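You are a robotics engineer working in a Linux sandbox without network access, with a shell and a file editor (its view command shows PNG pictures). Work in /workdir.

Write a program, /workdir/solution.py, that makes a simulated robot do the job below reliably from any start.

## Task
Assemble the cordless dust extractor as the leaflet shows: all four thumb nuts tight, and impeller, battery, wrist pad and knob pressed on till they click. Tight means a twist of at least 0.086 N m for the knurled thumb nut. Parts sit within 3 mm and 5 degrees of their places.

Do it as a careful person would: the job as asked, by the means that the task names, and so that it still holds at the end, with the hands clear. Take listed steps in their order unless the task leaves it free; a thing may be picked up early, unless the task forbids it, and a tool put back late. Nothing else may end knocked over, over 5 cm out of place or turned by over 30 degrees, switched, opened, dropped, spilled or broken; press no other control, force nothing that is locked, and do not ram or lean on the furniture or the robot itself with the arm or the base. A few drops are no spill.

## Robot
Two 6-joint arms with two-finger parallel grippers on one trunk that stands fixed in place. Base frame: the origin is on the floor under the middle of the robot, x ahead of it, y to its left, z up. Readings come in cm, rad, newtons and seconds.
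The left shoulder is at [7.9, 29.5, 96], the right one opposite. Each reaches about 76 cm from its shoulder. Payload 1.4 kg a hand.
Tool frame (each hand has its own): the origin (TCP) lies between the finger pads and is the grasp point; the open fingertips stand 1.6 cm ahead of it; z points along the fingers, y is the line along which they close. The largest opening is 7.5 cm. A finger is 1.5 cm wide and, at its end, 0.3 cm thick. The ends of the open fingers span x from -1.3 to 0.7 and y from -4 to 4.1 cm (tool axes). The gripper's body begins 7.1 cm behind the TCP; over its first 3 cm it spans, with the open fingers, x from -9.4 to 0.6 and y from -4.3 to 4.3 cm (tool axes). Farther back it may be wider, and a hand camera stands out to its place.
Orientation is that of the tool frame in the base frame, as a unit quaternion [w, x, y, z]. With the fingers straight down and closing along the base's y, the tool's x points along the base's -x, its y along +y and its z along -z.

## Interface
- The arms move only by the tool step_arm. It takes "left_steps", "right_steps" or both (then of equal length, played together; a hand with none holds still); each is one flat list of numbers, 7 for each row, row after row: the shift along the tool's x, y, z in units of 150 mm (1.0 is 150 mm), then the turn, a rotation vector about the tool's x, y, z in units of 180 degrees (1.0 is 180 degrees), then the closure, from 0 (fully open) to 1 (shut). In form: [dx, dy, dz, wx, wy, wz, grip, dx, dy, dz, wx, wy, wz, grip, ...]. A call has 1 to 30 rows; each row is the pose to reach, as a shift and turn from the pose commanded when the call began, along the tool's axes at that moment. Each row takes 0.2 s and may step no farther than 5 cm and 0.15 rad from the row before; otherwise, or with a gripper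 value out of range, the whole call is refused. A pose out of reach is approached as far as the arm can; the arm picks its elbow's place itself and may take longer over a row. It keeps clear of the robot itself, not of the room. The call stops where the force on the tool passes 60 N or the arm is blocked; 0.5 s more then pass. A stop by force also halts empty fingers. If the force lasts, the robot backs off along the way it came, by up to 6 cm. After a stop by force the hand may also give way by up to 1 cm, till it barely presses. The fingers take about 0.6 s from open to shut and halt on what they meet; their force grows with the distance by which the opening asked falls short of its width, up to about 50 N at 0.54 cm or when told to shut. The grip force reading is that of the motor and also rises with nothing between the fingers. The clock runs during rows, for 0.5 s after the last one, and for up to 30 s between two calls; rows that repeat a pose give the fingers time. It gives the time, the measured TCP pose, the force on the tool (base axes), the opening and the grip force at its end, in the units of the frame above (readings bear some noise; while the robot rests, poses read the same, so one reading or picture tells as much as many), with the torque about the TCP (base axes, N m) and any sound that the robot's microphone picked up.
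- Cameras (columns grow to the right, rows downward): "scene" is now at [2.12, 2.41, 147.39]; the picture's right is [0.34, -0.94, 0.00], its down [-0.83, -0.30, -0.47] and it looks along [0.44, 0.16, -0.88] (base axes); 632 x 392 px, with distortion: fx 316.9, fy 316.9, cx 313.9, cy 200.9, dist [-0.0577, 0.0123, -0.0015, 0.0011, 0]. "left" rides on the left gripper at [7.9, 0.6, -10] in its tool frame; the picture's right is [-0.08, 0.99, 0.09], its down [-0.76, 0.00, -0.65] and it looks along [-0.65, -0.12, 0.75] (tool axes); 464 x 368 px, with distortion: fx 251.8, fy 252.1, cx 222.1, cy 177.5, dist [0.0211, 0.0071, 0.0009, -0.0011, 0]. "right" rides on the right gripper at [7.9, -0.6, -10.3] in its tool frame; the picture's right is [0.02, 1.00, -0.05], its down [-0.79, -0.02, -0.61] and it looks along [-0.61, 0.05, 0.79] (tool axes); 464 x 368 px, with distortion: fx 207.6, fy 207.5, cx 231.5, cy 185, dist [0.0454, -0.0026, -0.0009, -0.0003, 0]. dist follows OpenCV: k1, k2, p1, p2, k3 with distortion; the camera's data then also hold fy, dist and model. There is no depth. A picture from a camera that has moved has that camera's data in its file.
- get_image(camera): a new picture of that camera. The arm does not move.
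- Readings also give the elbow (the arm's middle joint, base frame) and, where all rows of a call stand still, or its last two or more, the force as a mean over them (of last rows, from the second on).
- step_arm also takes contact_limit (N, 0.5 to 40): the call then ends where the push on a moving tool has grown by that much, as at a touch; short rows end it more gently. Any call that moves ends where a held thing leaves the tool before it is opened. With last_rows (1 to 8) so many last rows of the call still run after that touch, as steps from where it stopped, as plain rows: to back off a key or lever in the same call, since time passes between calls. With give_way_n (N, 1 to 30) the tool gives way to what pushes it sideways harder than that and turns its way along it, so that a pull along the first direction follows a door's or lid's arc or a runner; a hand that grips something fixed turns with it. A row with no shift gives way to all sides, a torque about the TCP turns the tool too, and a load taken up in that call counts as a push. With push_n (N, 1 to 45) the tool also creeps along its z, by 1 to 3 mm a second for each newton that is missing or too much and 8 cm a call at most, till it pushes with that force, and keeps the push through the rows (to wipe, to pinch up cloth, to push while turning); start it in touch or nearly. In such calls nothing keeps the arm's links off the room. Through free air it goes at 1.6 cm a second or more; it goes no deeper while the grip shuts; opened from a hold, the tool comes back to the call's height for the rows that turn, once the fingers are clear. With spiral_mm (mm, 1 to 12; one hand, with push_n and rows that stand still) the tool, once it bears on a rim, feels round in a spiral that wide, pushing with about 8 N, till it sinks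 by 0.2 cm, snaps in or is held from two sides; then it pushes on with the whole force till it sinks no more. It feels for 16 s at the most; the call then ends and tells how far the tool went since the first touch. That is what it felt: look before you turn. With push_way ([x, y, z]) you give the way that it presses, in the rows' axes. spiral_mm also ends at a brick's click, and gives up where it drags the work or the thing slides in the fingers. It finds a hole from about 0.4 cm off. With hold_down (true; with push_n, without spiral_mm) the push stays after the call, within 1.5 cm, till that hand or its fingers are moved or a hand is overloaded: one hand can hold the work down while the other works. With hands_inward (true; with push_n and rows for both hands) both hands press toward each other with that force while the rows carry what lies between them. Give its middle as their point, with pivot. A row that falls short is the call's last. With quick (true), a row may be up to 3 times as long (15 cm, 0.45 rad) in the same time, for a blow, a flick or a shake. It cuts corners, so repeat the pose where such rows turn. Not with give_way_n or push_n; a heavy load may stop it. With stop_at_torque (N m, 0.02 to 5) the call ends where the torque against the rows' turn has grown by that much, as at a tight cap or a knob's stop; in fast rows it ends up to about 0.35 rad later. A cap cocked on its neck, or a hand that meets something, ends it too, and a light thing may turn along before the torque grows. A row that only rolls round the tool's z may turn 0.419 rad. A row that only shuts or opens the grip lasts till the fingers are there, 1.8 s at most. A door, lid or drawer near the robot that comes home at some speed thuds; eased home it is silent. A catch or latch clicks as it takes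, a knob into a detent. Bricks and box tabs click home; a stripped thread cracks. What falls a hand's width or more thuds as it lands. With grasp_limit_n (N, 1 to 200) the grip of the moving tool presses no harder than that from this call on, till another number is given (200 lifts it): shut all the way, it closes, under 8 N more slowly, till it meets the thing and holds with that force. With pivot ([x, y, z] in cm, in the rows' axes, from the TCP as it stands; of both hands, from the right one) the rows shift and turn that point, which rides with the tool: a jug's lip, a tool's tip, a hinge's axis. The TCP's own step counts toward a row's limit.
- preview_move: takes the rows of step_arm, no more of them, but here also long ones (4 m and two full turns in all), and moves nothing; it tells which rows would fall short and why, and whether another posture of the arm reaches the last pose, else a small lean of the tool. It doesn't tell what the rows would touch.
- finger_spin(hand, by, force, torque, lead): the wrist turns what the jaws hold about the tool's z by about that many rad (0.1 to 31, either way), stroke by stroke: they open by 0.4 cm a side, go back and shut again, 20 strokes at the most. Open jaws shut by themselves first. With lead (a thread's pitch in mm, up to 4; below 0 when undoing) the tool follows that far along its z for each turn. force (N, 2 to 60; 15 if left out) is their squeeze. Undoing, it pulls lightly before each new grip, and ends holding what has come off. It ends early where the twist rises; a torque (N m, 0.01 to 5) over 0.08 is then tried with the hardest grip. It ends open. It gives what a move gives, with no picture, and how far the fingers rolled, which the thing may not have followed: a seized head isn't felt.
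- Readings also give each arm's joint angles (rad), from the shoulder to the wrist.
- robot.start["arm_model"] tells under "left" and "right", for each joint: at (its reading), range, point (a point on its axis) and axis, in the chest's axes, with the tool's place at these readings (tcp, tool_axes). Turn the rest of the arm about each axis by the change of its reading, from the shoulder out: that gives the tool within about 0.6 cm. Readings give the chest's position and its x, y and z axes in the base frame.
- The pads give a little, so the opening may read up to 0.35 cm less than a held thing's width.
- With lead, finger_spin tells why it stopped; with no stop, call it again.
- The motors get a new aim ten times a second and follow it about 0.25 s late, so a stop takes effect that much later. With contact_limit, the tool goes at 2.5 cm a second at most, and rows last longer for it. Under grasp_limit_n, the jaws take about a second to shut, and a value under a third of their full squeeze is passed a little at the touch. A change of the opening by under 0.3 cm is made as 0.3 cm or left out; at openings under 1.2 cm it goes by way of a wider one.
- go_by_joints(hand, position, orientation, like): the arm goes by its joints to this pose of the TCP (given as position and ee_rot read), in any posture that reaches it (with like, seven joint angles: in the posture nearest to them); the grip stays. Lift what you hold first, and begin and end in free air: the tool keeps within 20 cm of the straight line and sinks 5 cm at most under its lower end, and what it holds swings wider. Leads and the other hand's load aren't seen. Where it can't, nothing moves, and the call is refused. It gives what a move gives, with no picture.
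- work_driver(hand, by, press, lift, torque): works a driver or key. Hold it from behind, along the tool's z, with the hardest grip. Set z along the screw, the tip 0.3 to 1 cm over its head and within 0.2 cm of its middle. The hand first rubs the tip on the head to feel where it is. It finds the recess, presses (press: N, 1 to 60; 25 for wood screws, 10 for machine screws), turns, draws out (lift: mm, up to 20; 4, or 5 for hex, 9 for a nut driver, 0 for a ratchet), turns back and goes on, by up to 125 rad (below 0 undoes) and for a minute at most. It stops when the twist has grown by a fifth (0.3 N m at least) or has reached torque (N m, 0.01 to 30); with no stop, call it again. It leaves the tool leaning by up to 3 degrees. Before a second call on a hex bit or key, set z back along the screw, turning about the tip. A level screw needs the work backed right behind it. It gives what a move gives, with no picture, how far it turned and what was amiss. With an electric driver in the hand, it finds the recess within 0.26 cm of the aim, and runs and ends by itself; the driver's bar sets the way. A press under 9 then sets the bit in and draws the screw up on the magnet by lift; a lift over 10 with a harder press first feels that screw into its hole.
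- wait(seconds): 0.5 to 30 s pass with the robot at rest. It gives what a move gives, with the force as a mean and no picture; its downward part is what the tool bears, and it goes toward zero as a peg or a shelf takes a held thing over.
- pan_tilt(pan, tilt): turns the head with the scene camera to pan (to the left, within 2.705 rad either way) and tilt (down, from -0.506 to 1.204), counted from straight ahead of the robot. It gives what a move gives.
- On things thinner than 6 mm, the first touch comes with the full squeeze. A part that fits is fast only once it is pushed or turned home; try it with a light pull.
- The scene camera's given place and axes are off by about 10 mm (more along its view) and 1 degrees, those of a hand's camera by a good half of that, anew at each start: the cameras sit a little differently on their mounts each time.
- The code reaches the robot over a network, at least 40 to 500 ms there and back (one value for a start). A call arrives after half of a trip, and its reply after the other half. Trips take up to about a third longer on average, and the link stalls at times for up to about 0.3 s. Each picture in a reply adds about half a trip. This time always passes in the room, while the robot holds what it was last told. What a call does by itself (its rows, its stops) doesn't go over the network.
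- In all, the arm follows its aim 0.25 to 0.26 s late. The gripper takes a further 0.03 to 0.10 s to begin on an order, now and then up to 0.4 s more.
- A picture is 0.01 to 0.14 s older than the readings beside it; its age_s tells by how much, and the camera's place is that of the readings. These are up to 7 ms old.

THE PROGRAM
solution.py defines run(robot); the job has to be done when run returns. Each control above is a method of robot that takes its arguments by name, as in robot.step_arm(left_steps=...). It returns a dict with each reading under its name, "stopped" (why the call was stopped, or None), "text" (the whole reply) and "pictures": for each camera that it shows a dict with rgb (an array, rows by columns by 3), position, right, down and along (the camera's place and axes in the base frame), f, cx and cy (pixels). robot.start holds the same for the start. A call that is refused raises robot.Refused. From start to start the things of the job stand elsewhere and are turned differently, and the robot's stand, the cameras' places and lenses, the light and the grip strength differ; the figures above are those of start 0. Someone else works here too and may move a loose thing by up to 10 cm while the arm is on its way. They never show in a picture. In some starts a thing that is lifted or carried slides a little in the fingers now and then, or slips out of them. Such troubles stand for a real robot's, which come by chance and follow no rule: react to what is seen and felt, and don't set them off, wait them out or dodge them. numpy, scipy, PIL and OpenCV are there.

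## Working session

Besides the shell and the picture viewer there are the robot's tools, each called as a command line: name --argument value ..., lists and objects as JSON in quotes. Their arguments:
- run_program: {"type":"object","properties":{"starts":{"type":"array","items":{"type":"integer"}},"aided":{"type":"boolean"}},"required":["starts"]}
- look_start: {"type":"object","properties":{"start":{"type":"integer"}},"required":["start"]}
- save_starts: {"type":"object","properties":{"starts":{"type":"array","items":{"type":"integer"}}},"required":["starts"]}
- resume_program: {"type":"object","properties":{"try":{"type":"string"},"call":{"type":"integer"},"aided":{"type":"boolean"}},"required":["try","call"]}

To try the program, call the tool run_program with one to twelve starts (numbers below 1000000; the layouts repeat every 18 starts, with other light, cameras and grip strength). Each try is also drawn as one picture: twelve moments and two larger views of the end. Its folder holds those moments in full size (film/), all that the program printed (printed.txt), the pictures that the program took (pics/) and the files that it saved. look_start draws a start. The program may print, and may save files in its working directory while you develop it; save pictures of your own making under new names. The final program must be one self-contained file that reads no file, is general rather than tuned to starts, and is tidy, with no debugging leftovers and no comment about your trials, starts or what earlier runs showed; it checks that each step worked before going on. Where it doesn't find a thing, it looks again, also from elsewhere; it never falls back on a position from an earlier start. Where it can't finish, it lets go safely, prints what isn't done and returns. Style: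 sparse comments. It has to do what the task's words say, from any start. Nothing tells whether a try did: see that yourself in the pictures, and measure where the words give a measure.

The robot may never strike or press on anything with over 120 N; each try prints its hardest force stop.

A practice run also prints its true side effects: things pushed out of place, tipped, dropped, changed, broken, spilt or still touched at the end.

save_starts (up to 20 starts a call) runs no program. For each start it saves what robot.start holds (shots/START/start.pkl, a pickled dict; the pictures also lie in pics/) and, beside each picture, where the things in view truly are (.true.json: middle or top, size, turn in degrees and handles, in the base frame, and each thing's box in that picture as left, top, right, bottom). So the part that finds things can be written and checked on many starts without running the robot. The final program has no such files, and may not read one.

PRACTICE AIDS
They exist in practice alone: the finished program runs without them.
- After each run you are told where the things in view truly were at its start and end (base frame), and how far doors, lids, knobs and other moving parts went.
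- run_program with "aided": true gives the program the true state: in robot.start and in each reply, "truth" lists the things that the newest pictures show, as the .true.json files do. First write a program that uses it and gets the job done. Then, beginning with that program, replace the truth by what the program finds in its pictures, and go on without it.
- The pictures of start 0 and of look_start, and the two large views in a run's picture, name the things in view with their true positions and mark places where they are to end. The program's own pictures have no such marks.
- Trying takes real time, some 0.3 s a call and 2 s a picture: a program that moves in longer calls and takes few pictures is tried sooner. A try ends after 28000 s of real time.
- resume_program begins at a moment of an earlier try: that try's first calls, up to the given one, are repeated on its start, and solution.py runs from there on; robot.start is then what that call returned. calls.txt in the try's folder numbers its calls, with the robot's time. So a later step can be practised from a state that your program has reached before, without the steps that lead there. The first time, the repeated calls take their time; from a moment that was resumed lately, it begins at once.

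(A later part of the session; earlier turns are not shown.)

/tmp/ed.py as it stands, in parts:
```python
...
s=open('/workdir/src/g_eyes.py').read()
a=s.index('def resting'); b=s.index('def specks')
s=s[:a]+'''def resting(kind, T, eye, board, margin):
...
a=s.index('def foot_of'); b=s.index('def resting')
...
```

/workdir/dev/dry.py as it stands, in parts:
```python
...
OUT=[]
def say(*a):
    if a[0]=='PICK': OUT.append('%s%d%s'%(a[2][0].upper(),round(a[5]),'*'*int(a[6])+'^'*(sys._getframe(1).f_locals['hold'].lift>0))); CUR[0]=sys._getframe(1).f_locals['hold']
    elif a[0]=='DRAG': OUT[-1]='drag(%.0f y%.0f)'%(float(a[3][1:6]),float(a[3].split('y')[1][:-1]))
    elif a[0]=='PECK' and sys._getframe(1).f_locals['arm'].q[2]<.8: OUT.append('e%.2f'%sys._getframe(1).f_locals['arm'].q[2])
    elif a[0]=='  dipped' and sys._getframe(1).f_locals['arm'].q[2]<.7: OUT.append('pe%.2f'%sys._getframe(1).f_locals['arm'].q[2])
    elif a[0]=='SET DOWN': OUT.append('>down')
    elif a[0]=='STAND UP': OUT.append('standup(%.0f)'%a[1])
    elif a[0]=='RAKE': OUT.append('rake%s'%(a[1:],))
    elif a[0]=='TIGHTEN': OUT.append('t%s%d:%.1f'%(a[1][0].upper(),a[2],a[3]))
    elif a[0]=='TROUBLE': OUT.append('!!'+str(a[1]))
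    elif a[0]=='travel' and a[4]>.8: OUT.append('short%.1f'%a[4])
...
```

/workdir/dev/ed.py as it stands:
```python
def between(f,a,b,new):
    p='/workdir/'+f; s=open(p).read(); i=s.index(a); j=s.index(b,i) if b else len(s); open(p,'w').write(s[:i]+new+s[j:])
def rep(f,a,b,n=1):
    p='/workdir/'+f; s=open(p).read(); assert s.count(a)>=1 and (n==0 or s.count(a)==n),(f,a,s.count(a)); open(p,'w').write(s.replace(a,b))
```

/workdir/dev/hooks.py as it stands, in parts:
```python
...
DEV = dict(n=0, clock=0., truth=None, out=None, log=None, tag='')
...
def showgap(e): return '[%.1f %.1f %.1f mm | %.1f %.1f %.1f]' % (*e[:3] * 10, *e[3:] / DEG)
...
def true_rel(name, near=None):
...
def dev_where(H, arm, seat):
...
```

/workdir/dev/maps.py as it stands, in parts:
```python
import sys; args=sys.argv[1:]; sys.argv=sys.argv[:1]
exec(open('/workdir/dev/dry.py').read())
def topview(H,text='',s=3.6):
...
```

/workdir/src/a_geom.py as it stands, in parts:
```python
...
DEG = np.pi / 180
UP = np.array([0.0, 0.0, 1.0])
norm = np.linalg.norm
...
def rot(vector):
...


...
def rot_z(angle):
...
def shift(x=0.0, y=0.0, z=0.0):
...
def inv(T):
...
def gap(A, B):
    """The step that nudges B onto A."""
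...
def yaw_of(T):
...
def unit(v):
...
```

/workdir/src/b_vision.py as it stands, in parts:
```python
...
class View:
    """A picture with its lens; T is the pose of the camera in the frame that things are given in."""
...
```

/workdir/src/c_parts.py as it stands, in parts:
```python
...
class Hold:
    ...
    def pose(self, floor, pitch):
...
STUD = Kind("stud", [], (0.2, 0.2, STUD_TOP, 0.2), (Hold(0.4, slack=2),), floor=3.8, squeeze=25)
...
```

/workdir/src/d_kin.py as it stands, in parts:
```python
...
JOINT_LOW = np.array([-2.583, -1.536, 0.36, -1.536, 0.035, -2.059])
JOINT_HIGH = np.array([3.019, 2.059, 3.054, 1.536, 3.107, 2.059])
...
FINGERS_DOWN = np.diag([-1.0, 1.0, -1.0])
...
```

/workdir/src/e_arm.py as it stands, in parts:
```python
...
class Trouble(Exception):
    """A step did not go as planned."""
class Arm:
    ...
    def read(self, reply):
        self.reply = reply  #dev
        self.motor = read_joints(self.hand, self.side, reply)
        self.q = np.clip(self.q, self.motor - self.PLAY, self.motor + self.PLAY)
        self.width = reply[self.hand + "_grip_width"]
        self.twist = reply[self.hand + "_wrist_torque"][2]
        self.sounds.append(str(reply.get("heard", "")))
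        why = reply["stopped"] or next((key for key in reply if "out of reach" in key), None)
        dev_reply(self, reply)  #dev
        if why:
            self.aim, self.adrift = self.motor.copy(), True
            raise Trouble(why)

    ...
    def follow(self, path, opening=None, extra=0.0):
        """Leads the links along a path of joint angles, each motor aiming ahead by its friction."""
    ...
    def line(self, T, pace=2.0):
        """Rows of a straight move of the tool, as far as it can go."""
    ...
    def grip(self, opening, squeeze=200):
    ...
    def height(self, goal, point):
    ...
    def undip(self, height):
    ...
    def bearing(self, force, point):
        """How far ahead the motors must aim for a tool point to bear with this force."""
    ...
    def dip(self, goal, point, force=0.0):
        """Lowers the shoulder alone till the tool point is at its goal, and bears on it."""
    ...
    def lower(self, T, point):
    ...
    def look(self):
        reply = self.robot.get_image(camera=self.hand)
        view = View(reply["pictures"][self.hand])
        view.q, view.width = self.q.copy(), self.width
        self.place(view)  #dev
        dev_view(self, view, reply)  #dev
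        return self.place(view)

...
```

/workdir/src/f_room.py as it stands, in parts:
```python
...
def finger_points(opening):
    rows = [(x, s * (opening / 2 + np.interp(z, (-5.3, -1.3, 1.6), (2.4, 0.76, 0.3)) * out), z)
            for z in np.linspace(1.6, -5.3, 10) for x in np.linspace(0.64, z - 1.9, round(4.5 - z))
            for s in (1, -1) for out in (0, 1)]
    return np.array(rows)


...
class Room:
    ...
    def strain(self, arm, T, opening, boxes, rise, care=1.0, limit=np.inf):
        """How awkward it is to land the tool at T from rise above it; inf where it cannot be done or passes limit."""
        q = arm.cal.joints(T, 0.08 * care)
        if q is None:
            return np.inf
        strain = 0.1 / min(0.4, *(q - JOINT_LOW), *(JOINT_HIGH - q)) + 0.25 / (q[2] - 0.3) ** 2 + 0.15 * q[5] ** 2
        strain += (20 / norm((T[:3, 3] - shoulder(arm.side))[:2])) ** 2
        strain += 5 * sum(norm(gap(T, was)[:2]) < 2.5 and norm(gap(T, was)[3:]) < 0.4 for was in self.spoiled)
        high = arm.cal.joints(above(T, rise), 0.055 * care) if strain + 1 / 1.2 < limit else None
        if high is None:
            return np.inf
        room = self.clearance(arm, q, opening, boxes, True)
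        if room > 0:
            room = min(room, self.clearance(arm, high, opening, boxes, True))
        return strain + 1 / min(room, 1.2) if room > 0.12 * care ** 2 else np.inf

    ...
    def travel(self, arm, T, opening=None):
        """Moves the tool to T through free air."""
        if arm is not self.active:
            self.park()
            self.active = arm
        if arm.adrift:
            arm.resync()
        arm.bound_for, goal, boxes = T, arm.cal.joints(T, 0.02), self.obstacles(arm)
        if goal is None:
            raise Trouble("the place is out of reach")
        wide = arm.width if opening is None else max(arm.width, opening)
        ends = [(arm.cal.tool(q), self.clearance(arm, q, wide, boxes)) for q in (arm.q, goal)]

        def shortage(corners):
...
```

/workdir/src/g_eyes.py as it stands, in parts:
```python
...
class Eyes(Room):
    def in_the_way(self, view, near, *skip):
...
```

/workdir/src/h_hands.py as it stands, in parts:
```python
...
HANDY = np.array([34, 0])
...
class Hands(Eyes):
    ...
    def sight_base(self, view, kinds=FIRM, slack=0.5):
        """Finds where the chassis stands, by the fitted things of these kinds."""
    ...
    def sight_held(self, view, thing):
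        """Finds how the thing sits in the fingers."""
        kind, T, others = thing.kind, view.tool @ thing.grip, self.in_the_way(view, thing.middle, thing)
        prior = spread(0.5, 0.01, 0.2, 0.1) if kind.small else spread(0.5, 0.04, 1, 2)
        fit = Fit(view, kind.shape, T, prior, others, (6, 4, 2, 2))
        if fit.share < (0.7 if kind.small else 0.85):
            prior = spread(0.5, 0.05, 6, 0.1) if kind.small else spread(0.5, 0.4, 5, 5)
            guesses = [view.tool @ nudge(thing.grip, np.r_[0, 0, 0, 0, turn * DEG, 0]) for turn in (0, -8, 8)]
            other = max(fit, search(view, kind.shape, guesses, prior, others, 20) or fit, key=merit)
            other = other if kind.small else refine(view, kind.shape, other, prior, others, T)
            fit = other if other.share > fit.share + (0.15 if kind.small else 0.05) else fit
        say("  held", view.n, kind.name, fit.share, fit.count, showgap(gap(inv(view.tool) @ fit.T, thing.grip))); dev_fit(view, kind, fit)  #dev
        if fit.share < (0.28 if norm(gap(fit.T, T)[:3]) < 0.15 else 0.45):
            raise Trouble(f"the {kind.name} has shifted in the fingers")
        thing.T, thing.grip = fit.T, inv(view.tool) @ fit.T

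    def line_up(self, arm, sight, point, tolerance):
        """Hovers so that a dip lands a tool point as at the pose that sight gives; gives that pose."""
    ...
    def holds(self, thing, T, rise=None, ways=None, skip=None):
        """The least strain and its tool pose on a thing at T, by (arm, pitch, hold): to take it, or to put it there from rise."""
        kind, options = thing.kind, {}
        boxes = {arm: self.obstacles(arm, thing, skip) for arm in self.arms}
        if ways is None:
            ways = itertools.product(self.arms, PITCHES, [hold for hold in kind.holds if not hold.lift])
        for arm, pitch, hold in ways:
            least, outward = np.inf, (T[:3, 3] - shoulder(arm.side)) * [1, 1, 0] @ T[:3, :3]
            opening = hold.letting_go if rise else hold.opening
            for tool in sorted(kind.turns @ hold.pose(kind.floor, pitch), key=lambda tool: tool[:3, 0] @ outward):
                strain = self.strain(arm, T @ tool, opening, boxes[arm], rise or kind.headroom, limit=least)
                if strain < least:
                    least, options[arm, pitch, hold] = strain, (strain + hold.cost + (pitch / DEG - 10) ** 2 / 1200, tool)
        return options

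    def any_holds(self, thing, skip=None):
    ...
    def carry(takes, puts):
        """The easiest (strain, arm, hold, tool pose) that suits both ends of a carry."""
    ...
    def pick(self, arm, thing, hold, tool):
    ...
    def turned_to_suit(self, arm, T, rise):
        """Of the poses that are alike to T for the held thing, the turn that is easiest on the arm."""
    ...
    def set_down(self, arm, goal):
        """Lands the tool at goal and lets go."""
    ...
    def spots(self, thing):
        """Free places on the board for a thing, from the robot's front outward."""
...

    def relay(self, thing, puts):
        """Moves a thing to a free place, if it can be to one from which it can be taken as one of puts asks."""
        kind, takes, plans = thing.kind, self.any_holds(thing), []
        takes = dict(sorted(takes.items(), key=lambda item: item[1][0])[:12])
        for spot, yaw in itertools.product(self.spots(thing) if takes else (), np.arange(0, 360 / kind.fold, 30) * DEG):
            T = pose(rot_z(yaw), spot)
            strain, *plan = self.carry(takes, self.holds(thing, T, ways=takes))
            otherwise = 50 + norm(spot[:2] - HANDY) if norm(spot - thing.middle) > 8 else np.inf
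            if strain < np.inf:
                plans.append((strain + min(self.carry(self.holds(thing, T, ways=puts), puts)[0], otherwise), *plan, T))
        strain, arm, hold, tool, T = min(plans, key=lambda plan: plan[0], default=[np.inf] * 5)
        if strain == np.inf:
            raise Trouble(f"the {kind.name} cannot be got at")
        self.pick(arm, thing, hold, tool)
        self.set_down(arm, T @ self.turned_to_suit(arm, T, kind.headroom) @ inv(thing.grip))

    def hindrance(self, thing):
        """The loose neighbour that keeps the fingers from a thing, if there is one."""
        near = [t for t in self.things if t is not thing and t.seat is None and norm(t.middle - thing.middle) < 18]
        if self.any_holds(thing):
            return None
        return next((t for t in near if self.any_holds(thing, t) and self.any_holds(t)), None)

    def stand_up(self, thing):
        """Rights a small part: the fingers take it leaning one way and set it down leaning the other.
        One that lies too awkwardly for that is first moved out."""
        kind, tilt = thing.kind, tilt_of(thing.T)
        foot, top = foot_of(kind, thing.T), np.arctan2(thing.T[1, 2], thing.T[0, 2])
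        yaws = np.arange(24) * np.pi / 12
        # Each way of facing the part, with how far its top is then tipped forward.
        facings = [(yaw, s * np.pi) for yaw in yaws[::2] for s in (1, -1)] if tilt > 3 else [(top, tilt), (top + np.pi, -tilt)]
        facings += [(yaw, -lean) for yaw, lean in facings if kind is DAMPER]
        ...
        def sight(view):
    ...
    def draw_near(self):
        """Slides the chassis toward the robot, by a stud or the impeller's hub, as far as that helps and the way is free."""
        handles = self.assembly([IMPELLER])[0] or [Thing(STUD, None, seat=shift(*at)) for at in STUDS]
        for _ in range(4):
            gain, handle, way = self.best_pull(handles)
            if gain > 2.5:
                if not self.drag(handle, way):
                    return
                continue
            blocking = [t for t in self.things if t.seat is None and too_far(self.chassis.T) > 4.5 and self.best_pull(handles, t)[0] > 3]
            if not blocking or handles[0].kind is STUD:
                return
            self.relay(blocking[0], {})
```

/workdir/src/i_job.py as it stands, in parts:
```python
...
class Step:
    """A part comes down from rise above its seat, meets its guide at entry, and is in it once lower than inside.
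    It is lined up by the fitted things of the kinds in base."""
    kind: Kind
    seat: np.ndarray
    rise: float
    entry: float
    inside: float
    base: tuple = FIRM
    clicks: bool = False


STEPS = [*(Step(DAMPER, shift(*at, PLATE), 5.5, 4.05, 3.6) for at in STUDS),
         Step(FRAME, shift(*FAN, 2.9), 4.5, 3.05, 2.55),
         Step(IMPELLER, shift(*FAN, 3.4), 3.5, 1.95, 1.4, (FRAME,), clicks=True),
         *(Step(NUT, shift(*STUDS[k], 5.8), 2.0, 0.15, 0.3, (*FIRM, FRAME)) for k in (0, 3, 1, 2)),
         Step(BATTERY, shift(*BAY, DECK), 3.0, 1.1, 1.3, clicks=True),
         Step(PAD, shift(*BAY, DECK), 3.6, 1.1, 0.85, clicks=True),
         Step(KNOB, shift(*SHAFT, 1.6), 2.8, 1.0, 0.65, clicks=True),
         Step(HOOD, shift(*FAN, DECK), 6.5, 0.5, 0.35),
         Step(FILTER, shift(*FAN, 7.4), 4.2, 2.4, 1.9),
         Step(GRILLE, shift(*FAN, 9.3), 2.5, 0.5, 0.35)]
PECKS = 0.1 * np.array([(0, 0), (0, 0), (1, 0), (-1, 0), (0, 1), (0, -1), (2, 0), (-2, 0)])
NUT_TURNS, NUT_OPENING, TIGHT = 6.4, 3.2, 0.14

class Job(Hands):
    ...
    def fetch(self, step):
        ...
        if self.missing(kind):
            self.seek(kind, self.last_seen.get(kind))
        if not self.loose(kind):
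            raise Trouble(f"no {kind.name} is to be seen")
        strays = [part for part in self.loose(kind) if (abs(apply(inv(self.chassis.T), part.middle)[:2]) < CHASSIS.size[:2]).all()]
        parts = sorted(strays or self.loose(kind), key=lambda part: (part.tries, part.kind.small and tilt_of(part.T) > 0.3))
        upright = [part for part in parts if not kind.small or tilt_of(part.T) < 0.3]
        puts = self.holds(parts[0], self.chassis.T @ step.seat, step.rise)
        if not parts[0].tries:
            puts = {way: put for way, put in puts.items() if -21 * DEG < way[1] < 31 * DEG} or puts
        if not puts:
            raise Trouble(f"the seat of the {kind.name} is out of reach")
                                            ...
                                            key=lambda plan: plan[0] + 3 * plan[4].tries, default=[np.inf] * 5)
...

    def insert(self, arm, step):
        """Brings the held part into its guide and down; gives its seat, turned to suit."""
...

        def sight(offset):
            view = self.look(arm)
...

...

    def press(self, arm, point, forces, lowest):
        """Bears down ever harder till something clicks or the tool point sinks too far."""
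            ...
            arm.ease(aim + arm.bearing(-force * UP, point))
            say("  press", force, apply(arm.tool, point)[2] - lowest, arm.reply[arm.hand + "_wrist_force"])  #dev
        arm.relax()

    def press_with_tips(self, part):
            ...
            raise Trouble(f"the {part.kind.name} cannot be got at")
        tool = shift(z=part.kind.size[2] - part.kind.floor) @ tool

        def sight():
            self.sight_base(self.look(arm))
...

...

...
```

View /workdir/v/a.png

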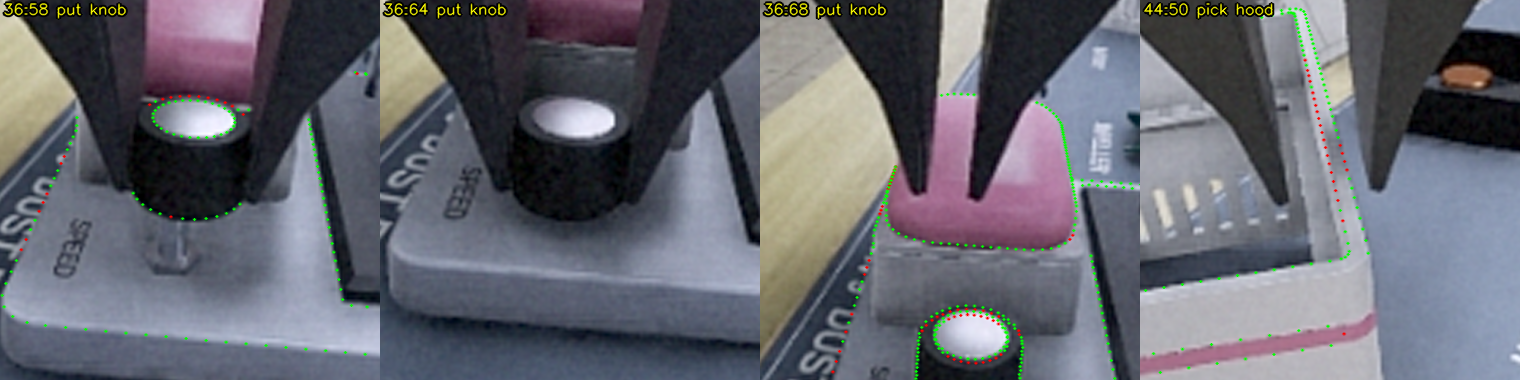

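```bash
cd /workdir && cat > /tmp/p.py <<'EOF'
exec(open('/workdir/dev/ed.py').read())
rep('src/f_room.py','np.interp(z, (-5.3, -1.3, 1.6), (2.4, 0.76, 0.3))','np.interp(z, (-7.1, -1.3, 1.6), (3.3, 0.76, 0.3))')
rep('src/f_room.py','np.linspace(1.6, -5.3, 10) for x in np.linspace(0.64, z - 1.9, round(4.5 - z))','np.linspace(1.6, -7.1, 12) for x in np.linspace(0.64, z - 1.9, round(4.2 - 0.7 * z))')
rep('src/f_room.py','''        strain = 0.1 / min(0.4, *(q - JOINT_LOW), *(JOINT_HIGH - q)) + 0.25 / (q[2] - 0.3) ** 2 + 0.15 * q[5] ** 2
''','''        strain = 0.1 / min(0.4, *(q - JOINT_LOW), *(JOINT_HIGH - q)) + 0.15 / (q[2] - 0.3) ** 2 + 0.15 * q[5] ** 2
''')
rep('src/f_room.py','return strain + 1 / min(room, 1.2) if','return strain + 0.2 / (high[2] - 0.3) ** 2 + 1 / min(room, 1.2) if')
rep('src/f_room.py','''            self.active = arm
        if arm.adrift:''','''            self.active, arm.adrift = arm, True
        if arm.adrift:''')
rep('src/e_arm.py','''        view = View(reply["pictures"][self.hand])
''','''        self.sounds.append(str(reply.get("heard", "")))
        if "heard" in reply: say("  !! look", reply["heard"])  #dev
        view = View(reply["pictures"][self.hand])
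''')
rep('src/h_hands.py','view.tool @ thing.grip, self.in_the_way(view, thing.middle, thing)','view.tool @ thing.grip, [view.fingers]')
rep('src/h_hands.py','''                    least, options[arm, pitch, hold] = strain, (strain + hold.cost + (pitch / DEG - 10) ** 2 / 1200, tool)
''','''                    slant = (pitch / DEG - 10) ** 2 / 1200 + bool(rise) * max(abs(pitch / DEG - 5) - 25, 0) / 3
                    least, options[arm, pitch, hold] = strain, (strain + hold.cost + slant, tool)
''')
between('src/h_hands.py','    def relay(','    def hindrance','''    def relay(self, thing, puts, limit=np.inf):
        """Moves a thing to a free place, if it can be to one from which it can be taken as one of puts asks.
        Does nothing, and gives False, unless the strain of that is under limit."""
        kind, takes, plans = thing.kind, self.any_holds(thing), []
        takes = dict(sorted(takes.items(), key=lambda item: item[1][0])[:12])
        for spot, yaw in itertools.product(self.spots(thing) if takes else (), np.arange(0, 360 / kind.fold, 30) * DEG):
            T = pose(rot_z(yaw), spot)
            strain, *plan = self.carry(takes, self.holds(thing, T, ways=takes))
            if strain < np.inf:
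                otherwise = 80 + norm(spot[:2] - HANDY) if norm(spot - thing.middle) > 8 else np.inf
                onward = min(self.carry(self.holds(thing, T, ways=puts), puts)[0], otherwise)
                plans += [(strain / 2 + onward, *plan, T)] * bool(onward < limit)
        if plans:
            _, arm, hold, tool, T = min(plans, key=lambda plan: plan[0])
            self.pick(arm, thing, hold, tool)
            self.set_down(arm, T @ self.turned_to_suit(arm, T, kind.headroom) @ inv(thing.grip))
        return bool(plans)

''')
rep('src/h_hands.py','''            if not blocking or handles[0].kind is STUD:
                return
            self.relay(blocking[0], {})
''','''            if not blocking or handles[0].kind is STUD or not self.relay(blocking[0], {}):
                return
''')
between('src/i_job.py','        if not parts[0].tries:\n','        if not puts:','')
between('src/i_job.py','''        if strain < np.inf:
            self.pick(arm, part''','    def insert','''        if strain < np.inf:
            if strain < EASY or not self.relay(part, puts, strain - 4):
                self.pick(arm, part, hold, tool)
                return arm
        elif part not in upright:
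            self.stand_up(part)
        elif not self.relay(part, puts) and not any(self.relay(thing, {}) for thing in self.hindrances(part)):
            raise Trouble(f"the {kind.name} cannot be got at")
        part.tries -= 1
        return None

''')
between('src/h_hands.py','    def hindrance','    def stand_up','''    def hindrances(self, thing):
        """The loose neighbours that keep the fingers from a thing."""
        near = [t for t in self.things if t is not thing and t.seat is None and norm(t.middle - thing.middle) < 18]
        return (t for t in near if self.any_holds(thing, t))

''')
rep('src/i_job.py','NUT_TURNS, NUT_OPENING','EASY = 9\nNUT_TURNS, NUT_OPENING')
rep('src/i_job.py','''    It is lined up by the fitted things of the kinds in base."""''','''    It is lined up by the fitted things of the kinds in base. plug is 1 for a square part that goes into
    its guide, and -1 for one that goes over it."""''')
rep('src/i_job.py','''    clicks: bool = False
''','''    clicks: bool = False
    plug: int = 0
''')
rep('src/i_job.py','1.1, 1.3, clicks=True)','1.1, 1.3, clicks=True, plug=1)')
rep('src/i_job.py','1.1, 0.85, clicks=True)','1.1, 0.6, clicks=True, plug=-1)')
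rep('src/i_job.py','6.5, 0.5, 0.35)','6.5, 0.5, 0.2, plug=-1)')
rep('src/i_job.py','2.4, 1.9)','2.4, 1.9, plug=1)')
rep('src/i_job.py','2.5, 0.5, 0.35)','2.5, 0.5, 0.15, plug=1)')
between('src/i_job.py','''        def sight(offset):''','    def press(self','''        def sight(slant):
            view = self.look(arm)
            self.sight_held(view, part)
            self.sight_base(view, step.base)
            return shift(z=step.entry) @ self.chassis.T @ seat @ slant @ inv(part.grip)

        def depth():
            return arm.height(self.chassis.T @ seat @ inv(part.grip), part.grip[:3, 3])

        for attempt, offset in enumerate(PECKS):
            if step.plug and attempt % 3:
                self.slide_in(arm, step, seat, sight, CORNERS[attempt % 4])
            else:
                aside = rot_z(yaw_of(inv(part.grip) @ pose(FINGERS_DOWN))) @ (*offset * (not step.plug), 0)
                goal = self.line_up(arm, functools.partial(sight, shift(*aside)), part.grip[:3, 3], 0.05)
                arm.dip(goal, part.grip[:3, 3], 2)
                if step.entry < 1:
                    arm.dip(shift(z=-min(step.entry + 0.05, 0.45)) @ goal, part.grip[:3, 3], 3)
                else:
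                    arm.lower(shift(z=-1) @ goal, part.grip[:3, 3])
            say("PECK", attempt, "height", depth(), showgap(gap(inv(self.chassis.T) @ arm.tool @ part.grip, seat)), dev_where(self, arm, seat))  #dev
            if depth() < step.inside + 0.02 * attempt or self.clicked and step.clicks:
                if step.entry > 1.2:
                    arm.lower(self.chassis.T @ seat @ inv(part.grip), part.grip[:3, 3])
                return seat
            arm.undip(1.7)
        raise Trouble(f"the {part.kind.name} does not go into its place")

    def slide_in(self, arm, step, seat, sight, corner):
        """Dips one corner of a square part beside its guide, slides it up against the guide, and levels the part."""
        part = arm.held
        aside = -0.2 * step.plug * np.r_[corner, 0]
        tilt = pose(rot(0.2 * np.cross(UP, np.r_[np.divide(corner, part.kind.size[:2]), 0])))
        goal = self.line_up(arm, functools.partial(sight, shift(*aside + 0.2 * UP) @ tilt), part.grip[:3, 3], 0.06)
        point, push = part.grip[:3, 3], (self.chassis.T @ seat)[:3, :3] @ unit(-aside)
        arm.dip(shift(z=-0.2) @ goal, point, 2)
        for T, force in ((shift(*-aside / 2 - 0.1 * UP) @ tilt, 3), (shift(z=-0.3), 2), (shift(z=-min(step.entry, 1)), 0)):
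            say("  slide", showgap(gap(inv(self.chassis.T @ seat) @ arm.tool @ part.grip, shift(z=step.entry))), aside)  #dev
            tool = shift(z=step.entry) @ self.chassis.T @ seat @ T @ inv(part.grip)
            arm.follow(arm.line(tool, 0.25), extra=arm.bearing(force * push - (3 - force / 2) * UP, point))

''')
rep('src/i_job.py','EASY = 9\n','CORNERS = (-1, 1), (1, 1), (-1, -1), (1, -1)\nEASY = 9\n')
rep('src/i_job.py','''arm.reply[arm.hand + "_wrist_force"])  #dev
''','''arm.reply[arm.hand + "_wrist_force"], (self.look(arm), [true_rel(k, s.seat) for s in STEPS for k in [s.kind.name] if k in DEV["tag"]])[1] if DEV["truth"] and force > 20 else "")  #dev
''')
rep('src/i_job.py','''        tool = shift(z=part.kind.size[2] - part.kind.floor) @ tool
''','''        tool = shift(z=part.kind.size[2] - part.kind.floor) @ tool
        say("TIPS", arm.hand, np.arccos(-tool[2, 2]) / DEG)  #dev
''')
rep('dev/dry.py',"    elif a[0]=='SET DOWN'","    elif a[0]=='plan' and 7<a[1]<1e9: OUT.append('s%.0f'%a[1])\n    elif a[0]=='SET DOWN'")
EOF
python3 /tmp/p.py && dev/dryall 6 10 12 16; grep -h "CONFIRM.*knob.*TRUE" runs/*/out.txt | sed 's/.*TRUE//' | tr '\n' ' '
```

```text
6 (41 9 y80) 57s L15|L15|L15|L10|rame L20|ller L15|R15 >down drag(41 y80) L15 tL10:2.4|R24 tL10:2.4|R15 tR10:2.4|R30 tL10:2.4|tery L15| pad s8 R25|knob standup(10) L30* >down L30|hood L18|lter R30|ille R25
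10 (49 4 y-85) 27s drag(49 y-85) L20|L25|L30|L30|rame L30|ller L25|R30 tL14:2.4|R30 tL29:1.6|L30 tL20:2.0|R10 tR20:2.4|tery L30| pad R25|knob -|hood L20|lter s12 R40 >down R29|ille R30
12 (40 6 y-91) 76s L10|L10|R20|s8 L35|rame L15|ller L15|L15 tL10:2.4|L20 tL14:2.4|R25 tL10:2.4|s10 R5**^ >down L15 tL10:2.4|tery s19 L5** >down R19| pad R25|knob R10|hood L15|lter R25|ille R25
16 (45 -4 y88) 47s drag(49 y88) R20|R15|L25|L15|rame L25|ller L20|L20 >down drag(45 y88) R15 tR10:2.4|R15 tR10:2.4|R10 tR10:2.4|standup(9) R40* >down L20 tL14:2.4|tery s8 L35 e0.78| pad s8 R25|knob L29|hood L20|lter R25|ille R30
(0.1 -0.2 4.0 mm y143 t2) (-0.6 0.0 -0.0 mm y-157 t0) (0.4 0.1 0.0 mm y-48 t0) (-0.0 -0.0 2.0 mm y151 t0) (-0.0 -0.0 2.0 mm y148 t0) (-0.0 -0.0 2.0 mm y148 t0) (-0.0 -0.0 2.0 mm y150 t0) (0.1 0.1 1.0 mm y29 t0) (0.0 -0.0 1.0 mm y-146 t6) (0.0 -0.0 1.0 mm y-138 t0) (0.4 0.1 -0.0 mm y137 t0) (-0.3 0.4 -0.0 mm y30 t0) 
```

```bash
cd /workdir && ls && ls src dev && wc -l src/*.py && cat dev/only.py dev/full.py dev/build.sh
```

```text
dev
pics
runs
shots
solution.py
src
start0
v
dev:
base0.py
build.sh
cals.pkl
common.py
dry.py
dryall
e1.py
e2.py
e3.py
e4.py
e5.py
e6.py
ed.py
ev_small.py
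extras.pkl
film
full.py
hooks.py
kin_check.py
layouts.pkl
lg
maps.py
multi
only.py
shapes.py
sheet.py
sm
sub.py
tools.py
track

src:
a_geom.py
b_vision.py
c_parts.py
d_kin.py
e_arm.py
f_room.py
g_eyes.py
h_hands.py
i_job.py
z_main.py
   100 src/a_geom.py
   290 src/b_vision.py
   206 src/c_parts.py
   148 src/d_kin.py
   218 src/e_arm.py
   181 src/f_room.py
   293 src/g_eyes.py
   338 src/h_hands.py
   388 src/i_job.py
    14 src/z_main.py
  2176 total
ONLY = (10, 11, 12, 13, 14, 15); LIMIT = 2400
def run(robot):
    DEV['patience'] = 3; first = 0; t0 = time.time()
    try:
        if robot.start['clock'] > 1:
            q = np.r_[robot.start['left_joint angles'], robot.start['right_joint angles']][[0, 1, 3, 4, 5, 6, 7, 8, 10, 11, 12, 13]]
            import glob
            far = lambda p: abs(np.concatenate([a[0]['motor'] for a in pickle.load(open(p, 'rb'))['arms']]) - q).max()
            p = min(sorted(glob.glob('/workdir/runs/*/cp_s*.pkl'))[::-1], key=far); say('restore', p, far(p))
            H = restore(robot, Job, p[len('/workdir/runs/'):-4]); first = int(p.split('cp_s')[1][:2])
        else:
            H = Job(Counted(robot)); H.get_ready()
        for k in [k for k in ONLY if k >= first]:
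            checkpoint(H, 's%02d' % k); say('STEP', k, STEPS[k].kind.name, 'real', int(time.time() - t0)); DEV['deadline'] = min(time.time() + 1200, t0 + LIMIT)
            try: H.do(STEPS[k])
            except Exception as e:
                say('FAILED', k, e, '' if isinstance(e, Trouble) else traceback.format_exc()); print('failed', k, e)
                if DEV['tag'] != 'tighten': return
                DEV['deadline'] = t0 + LIMIT; H.recover()
        H.park(); H.overview(); say('FINAL', *[s.kind.name[-4:] + true_rel(s.kind.name, s.seat)[4:] for s in STEPS], 'real', int(time.time() - t0))
    except Exception: say('CRASH', traceback.format_exc()); print('crash')
LIMIT = 5400
ONLY = range(16)
#!/bin/bash
# usage: build.sh [experiment.py]   (dev build)   |  build.sh final
cd /workdir
if [ "$1" = final ]; then cat src/[a-z]_*.py | grep -v '#dev$' > solution.py
else cat src/[a-z]_*.py dev/hooks.py "$@" > solution.py; fi
python3 -c "exec(open('/workdir/solution.py').read())" && wc -l solution.py
```

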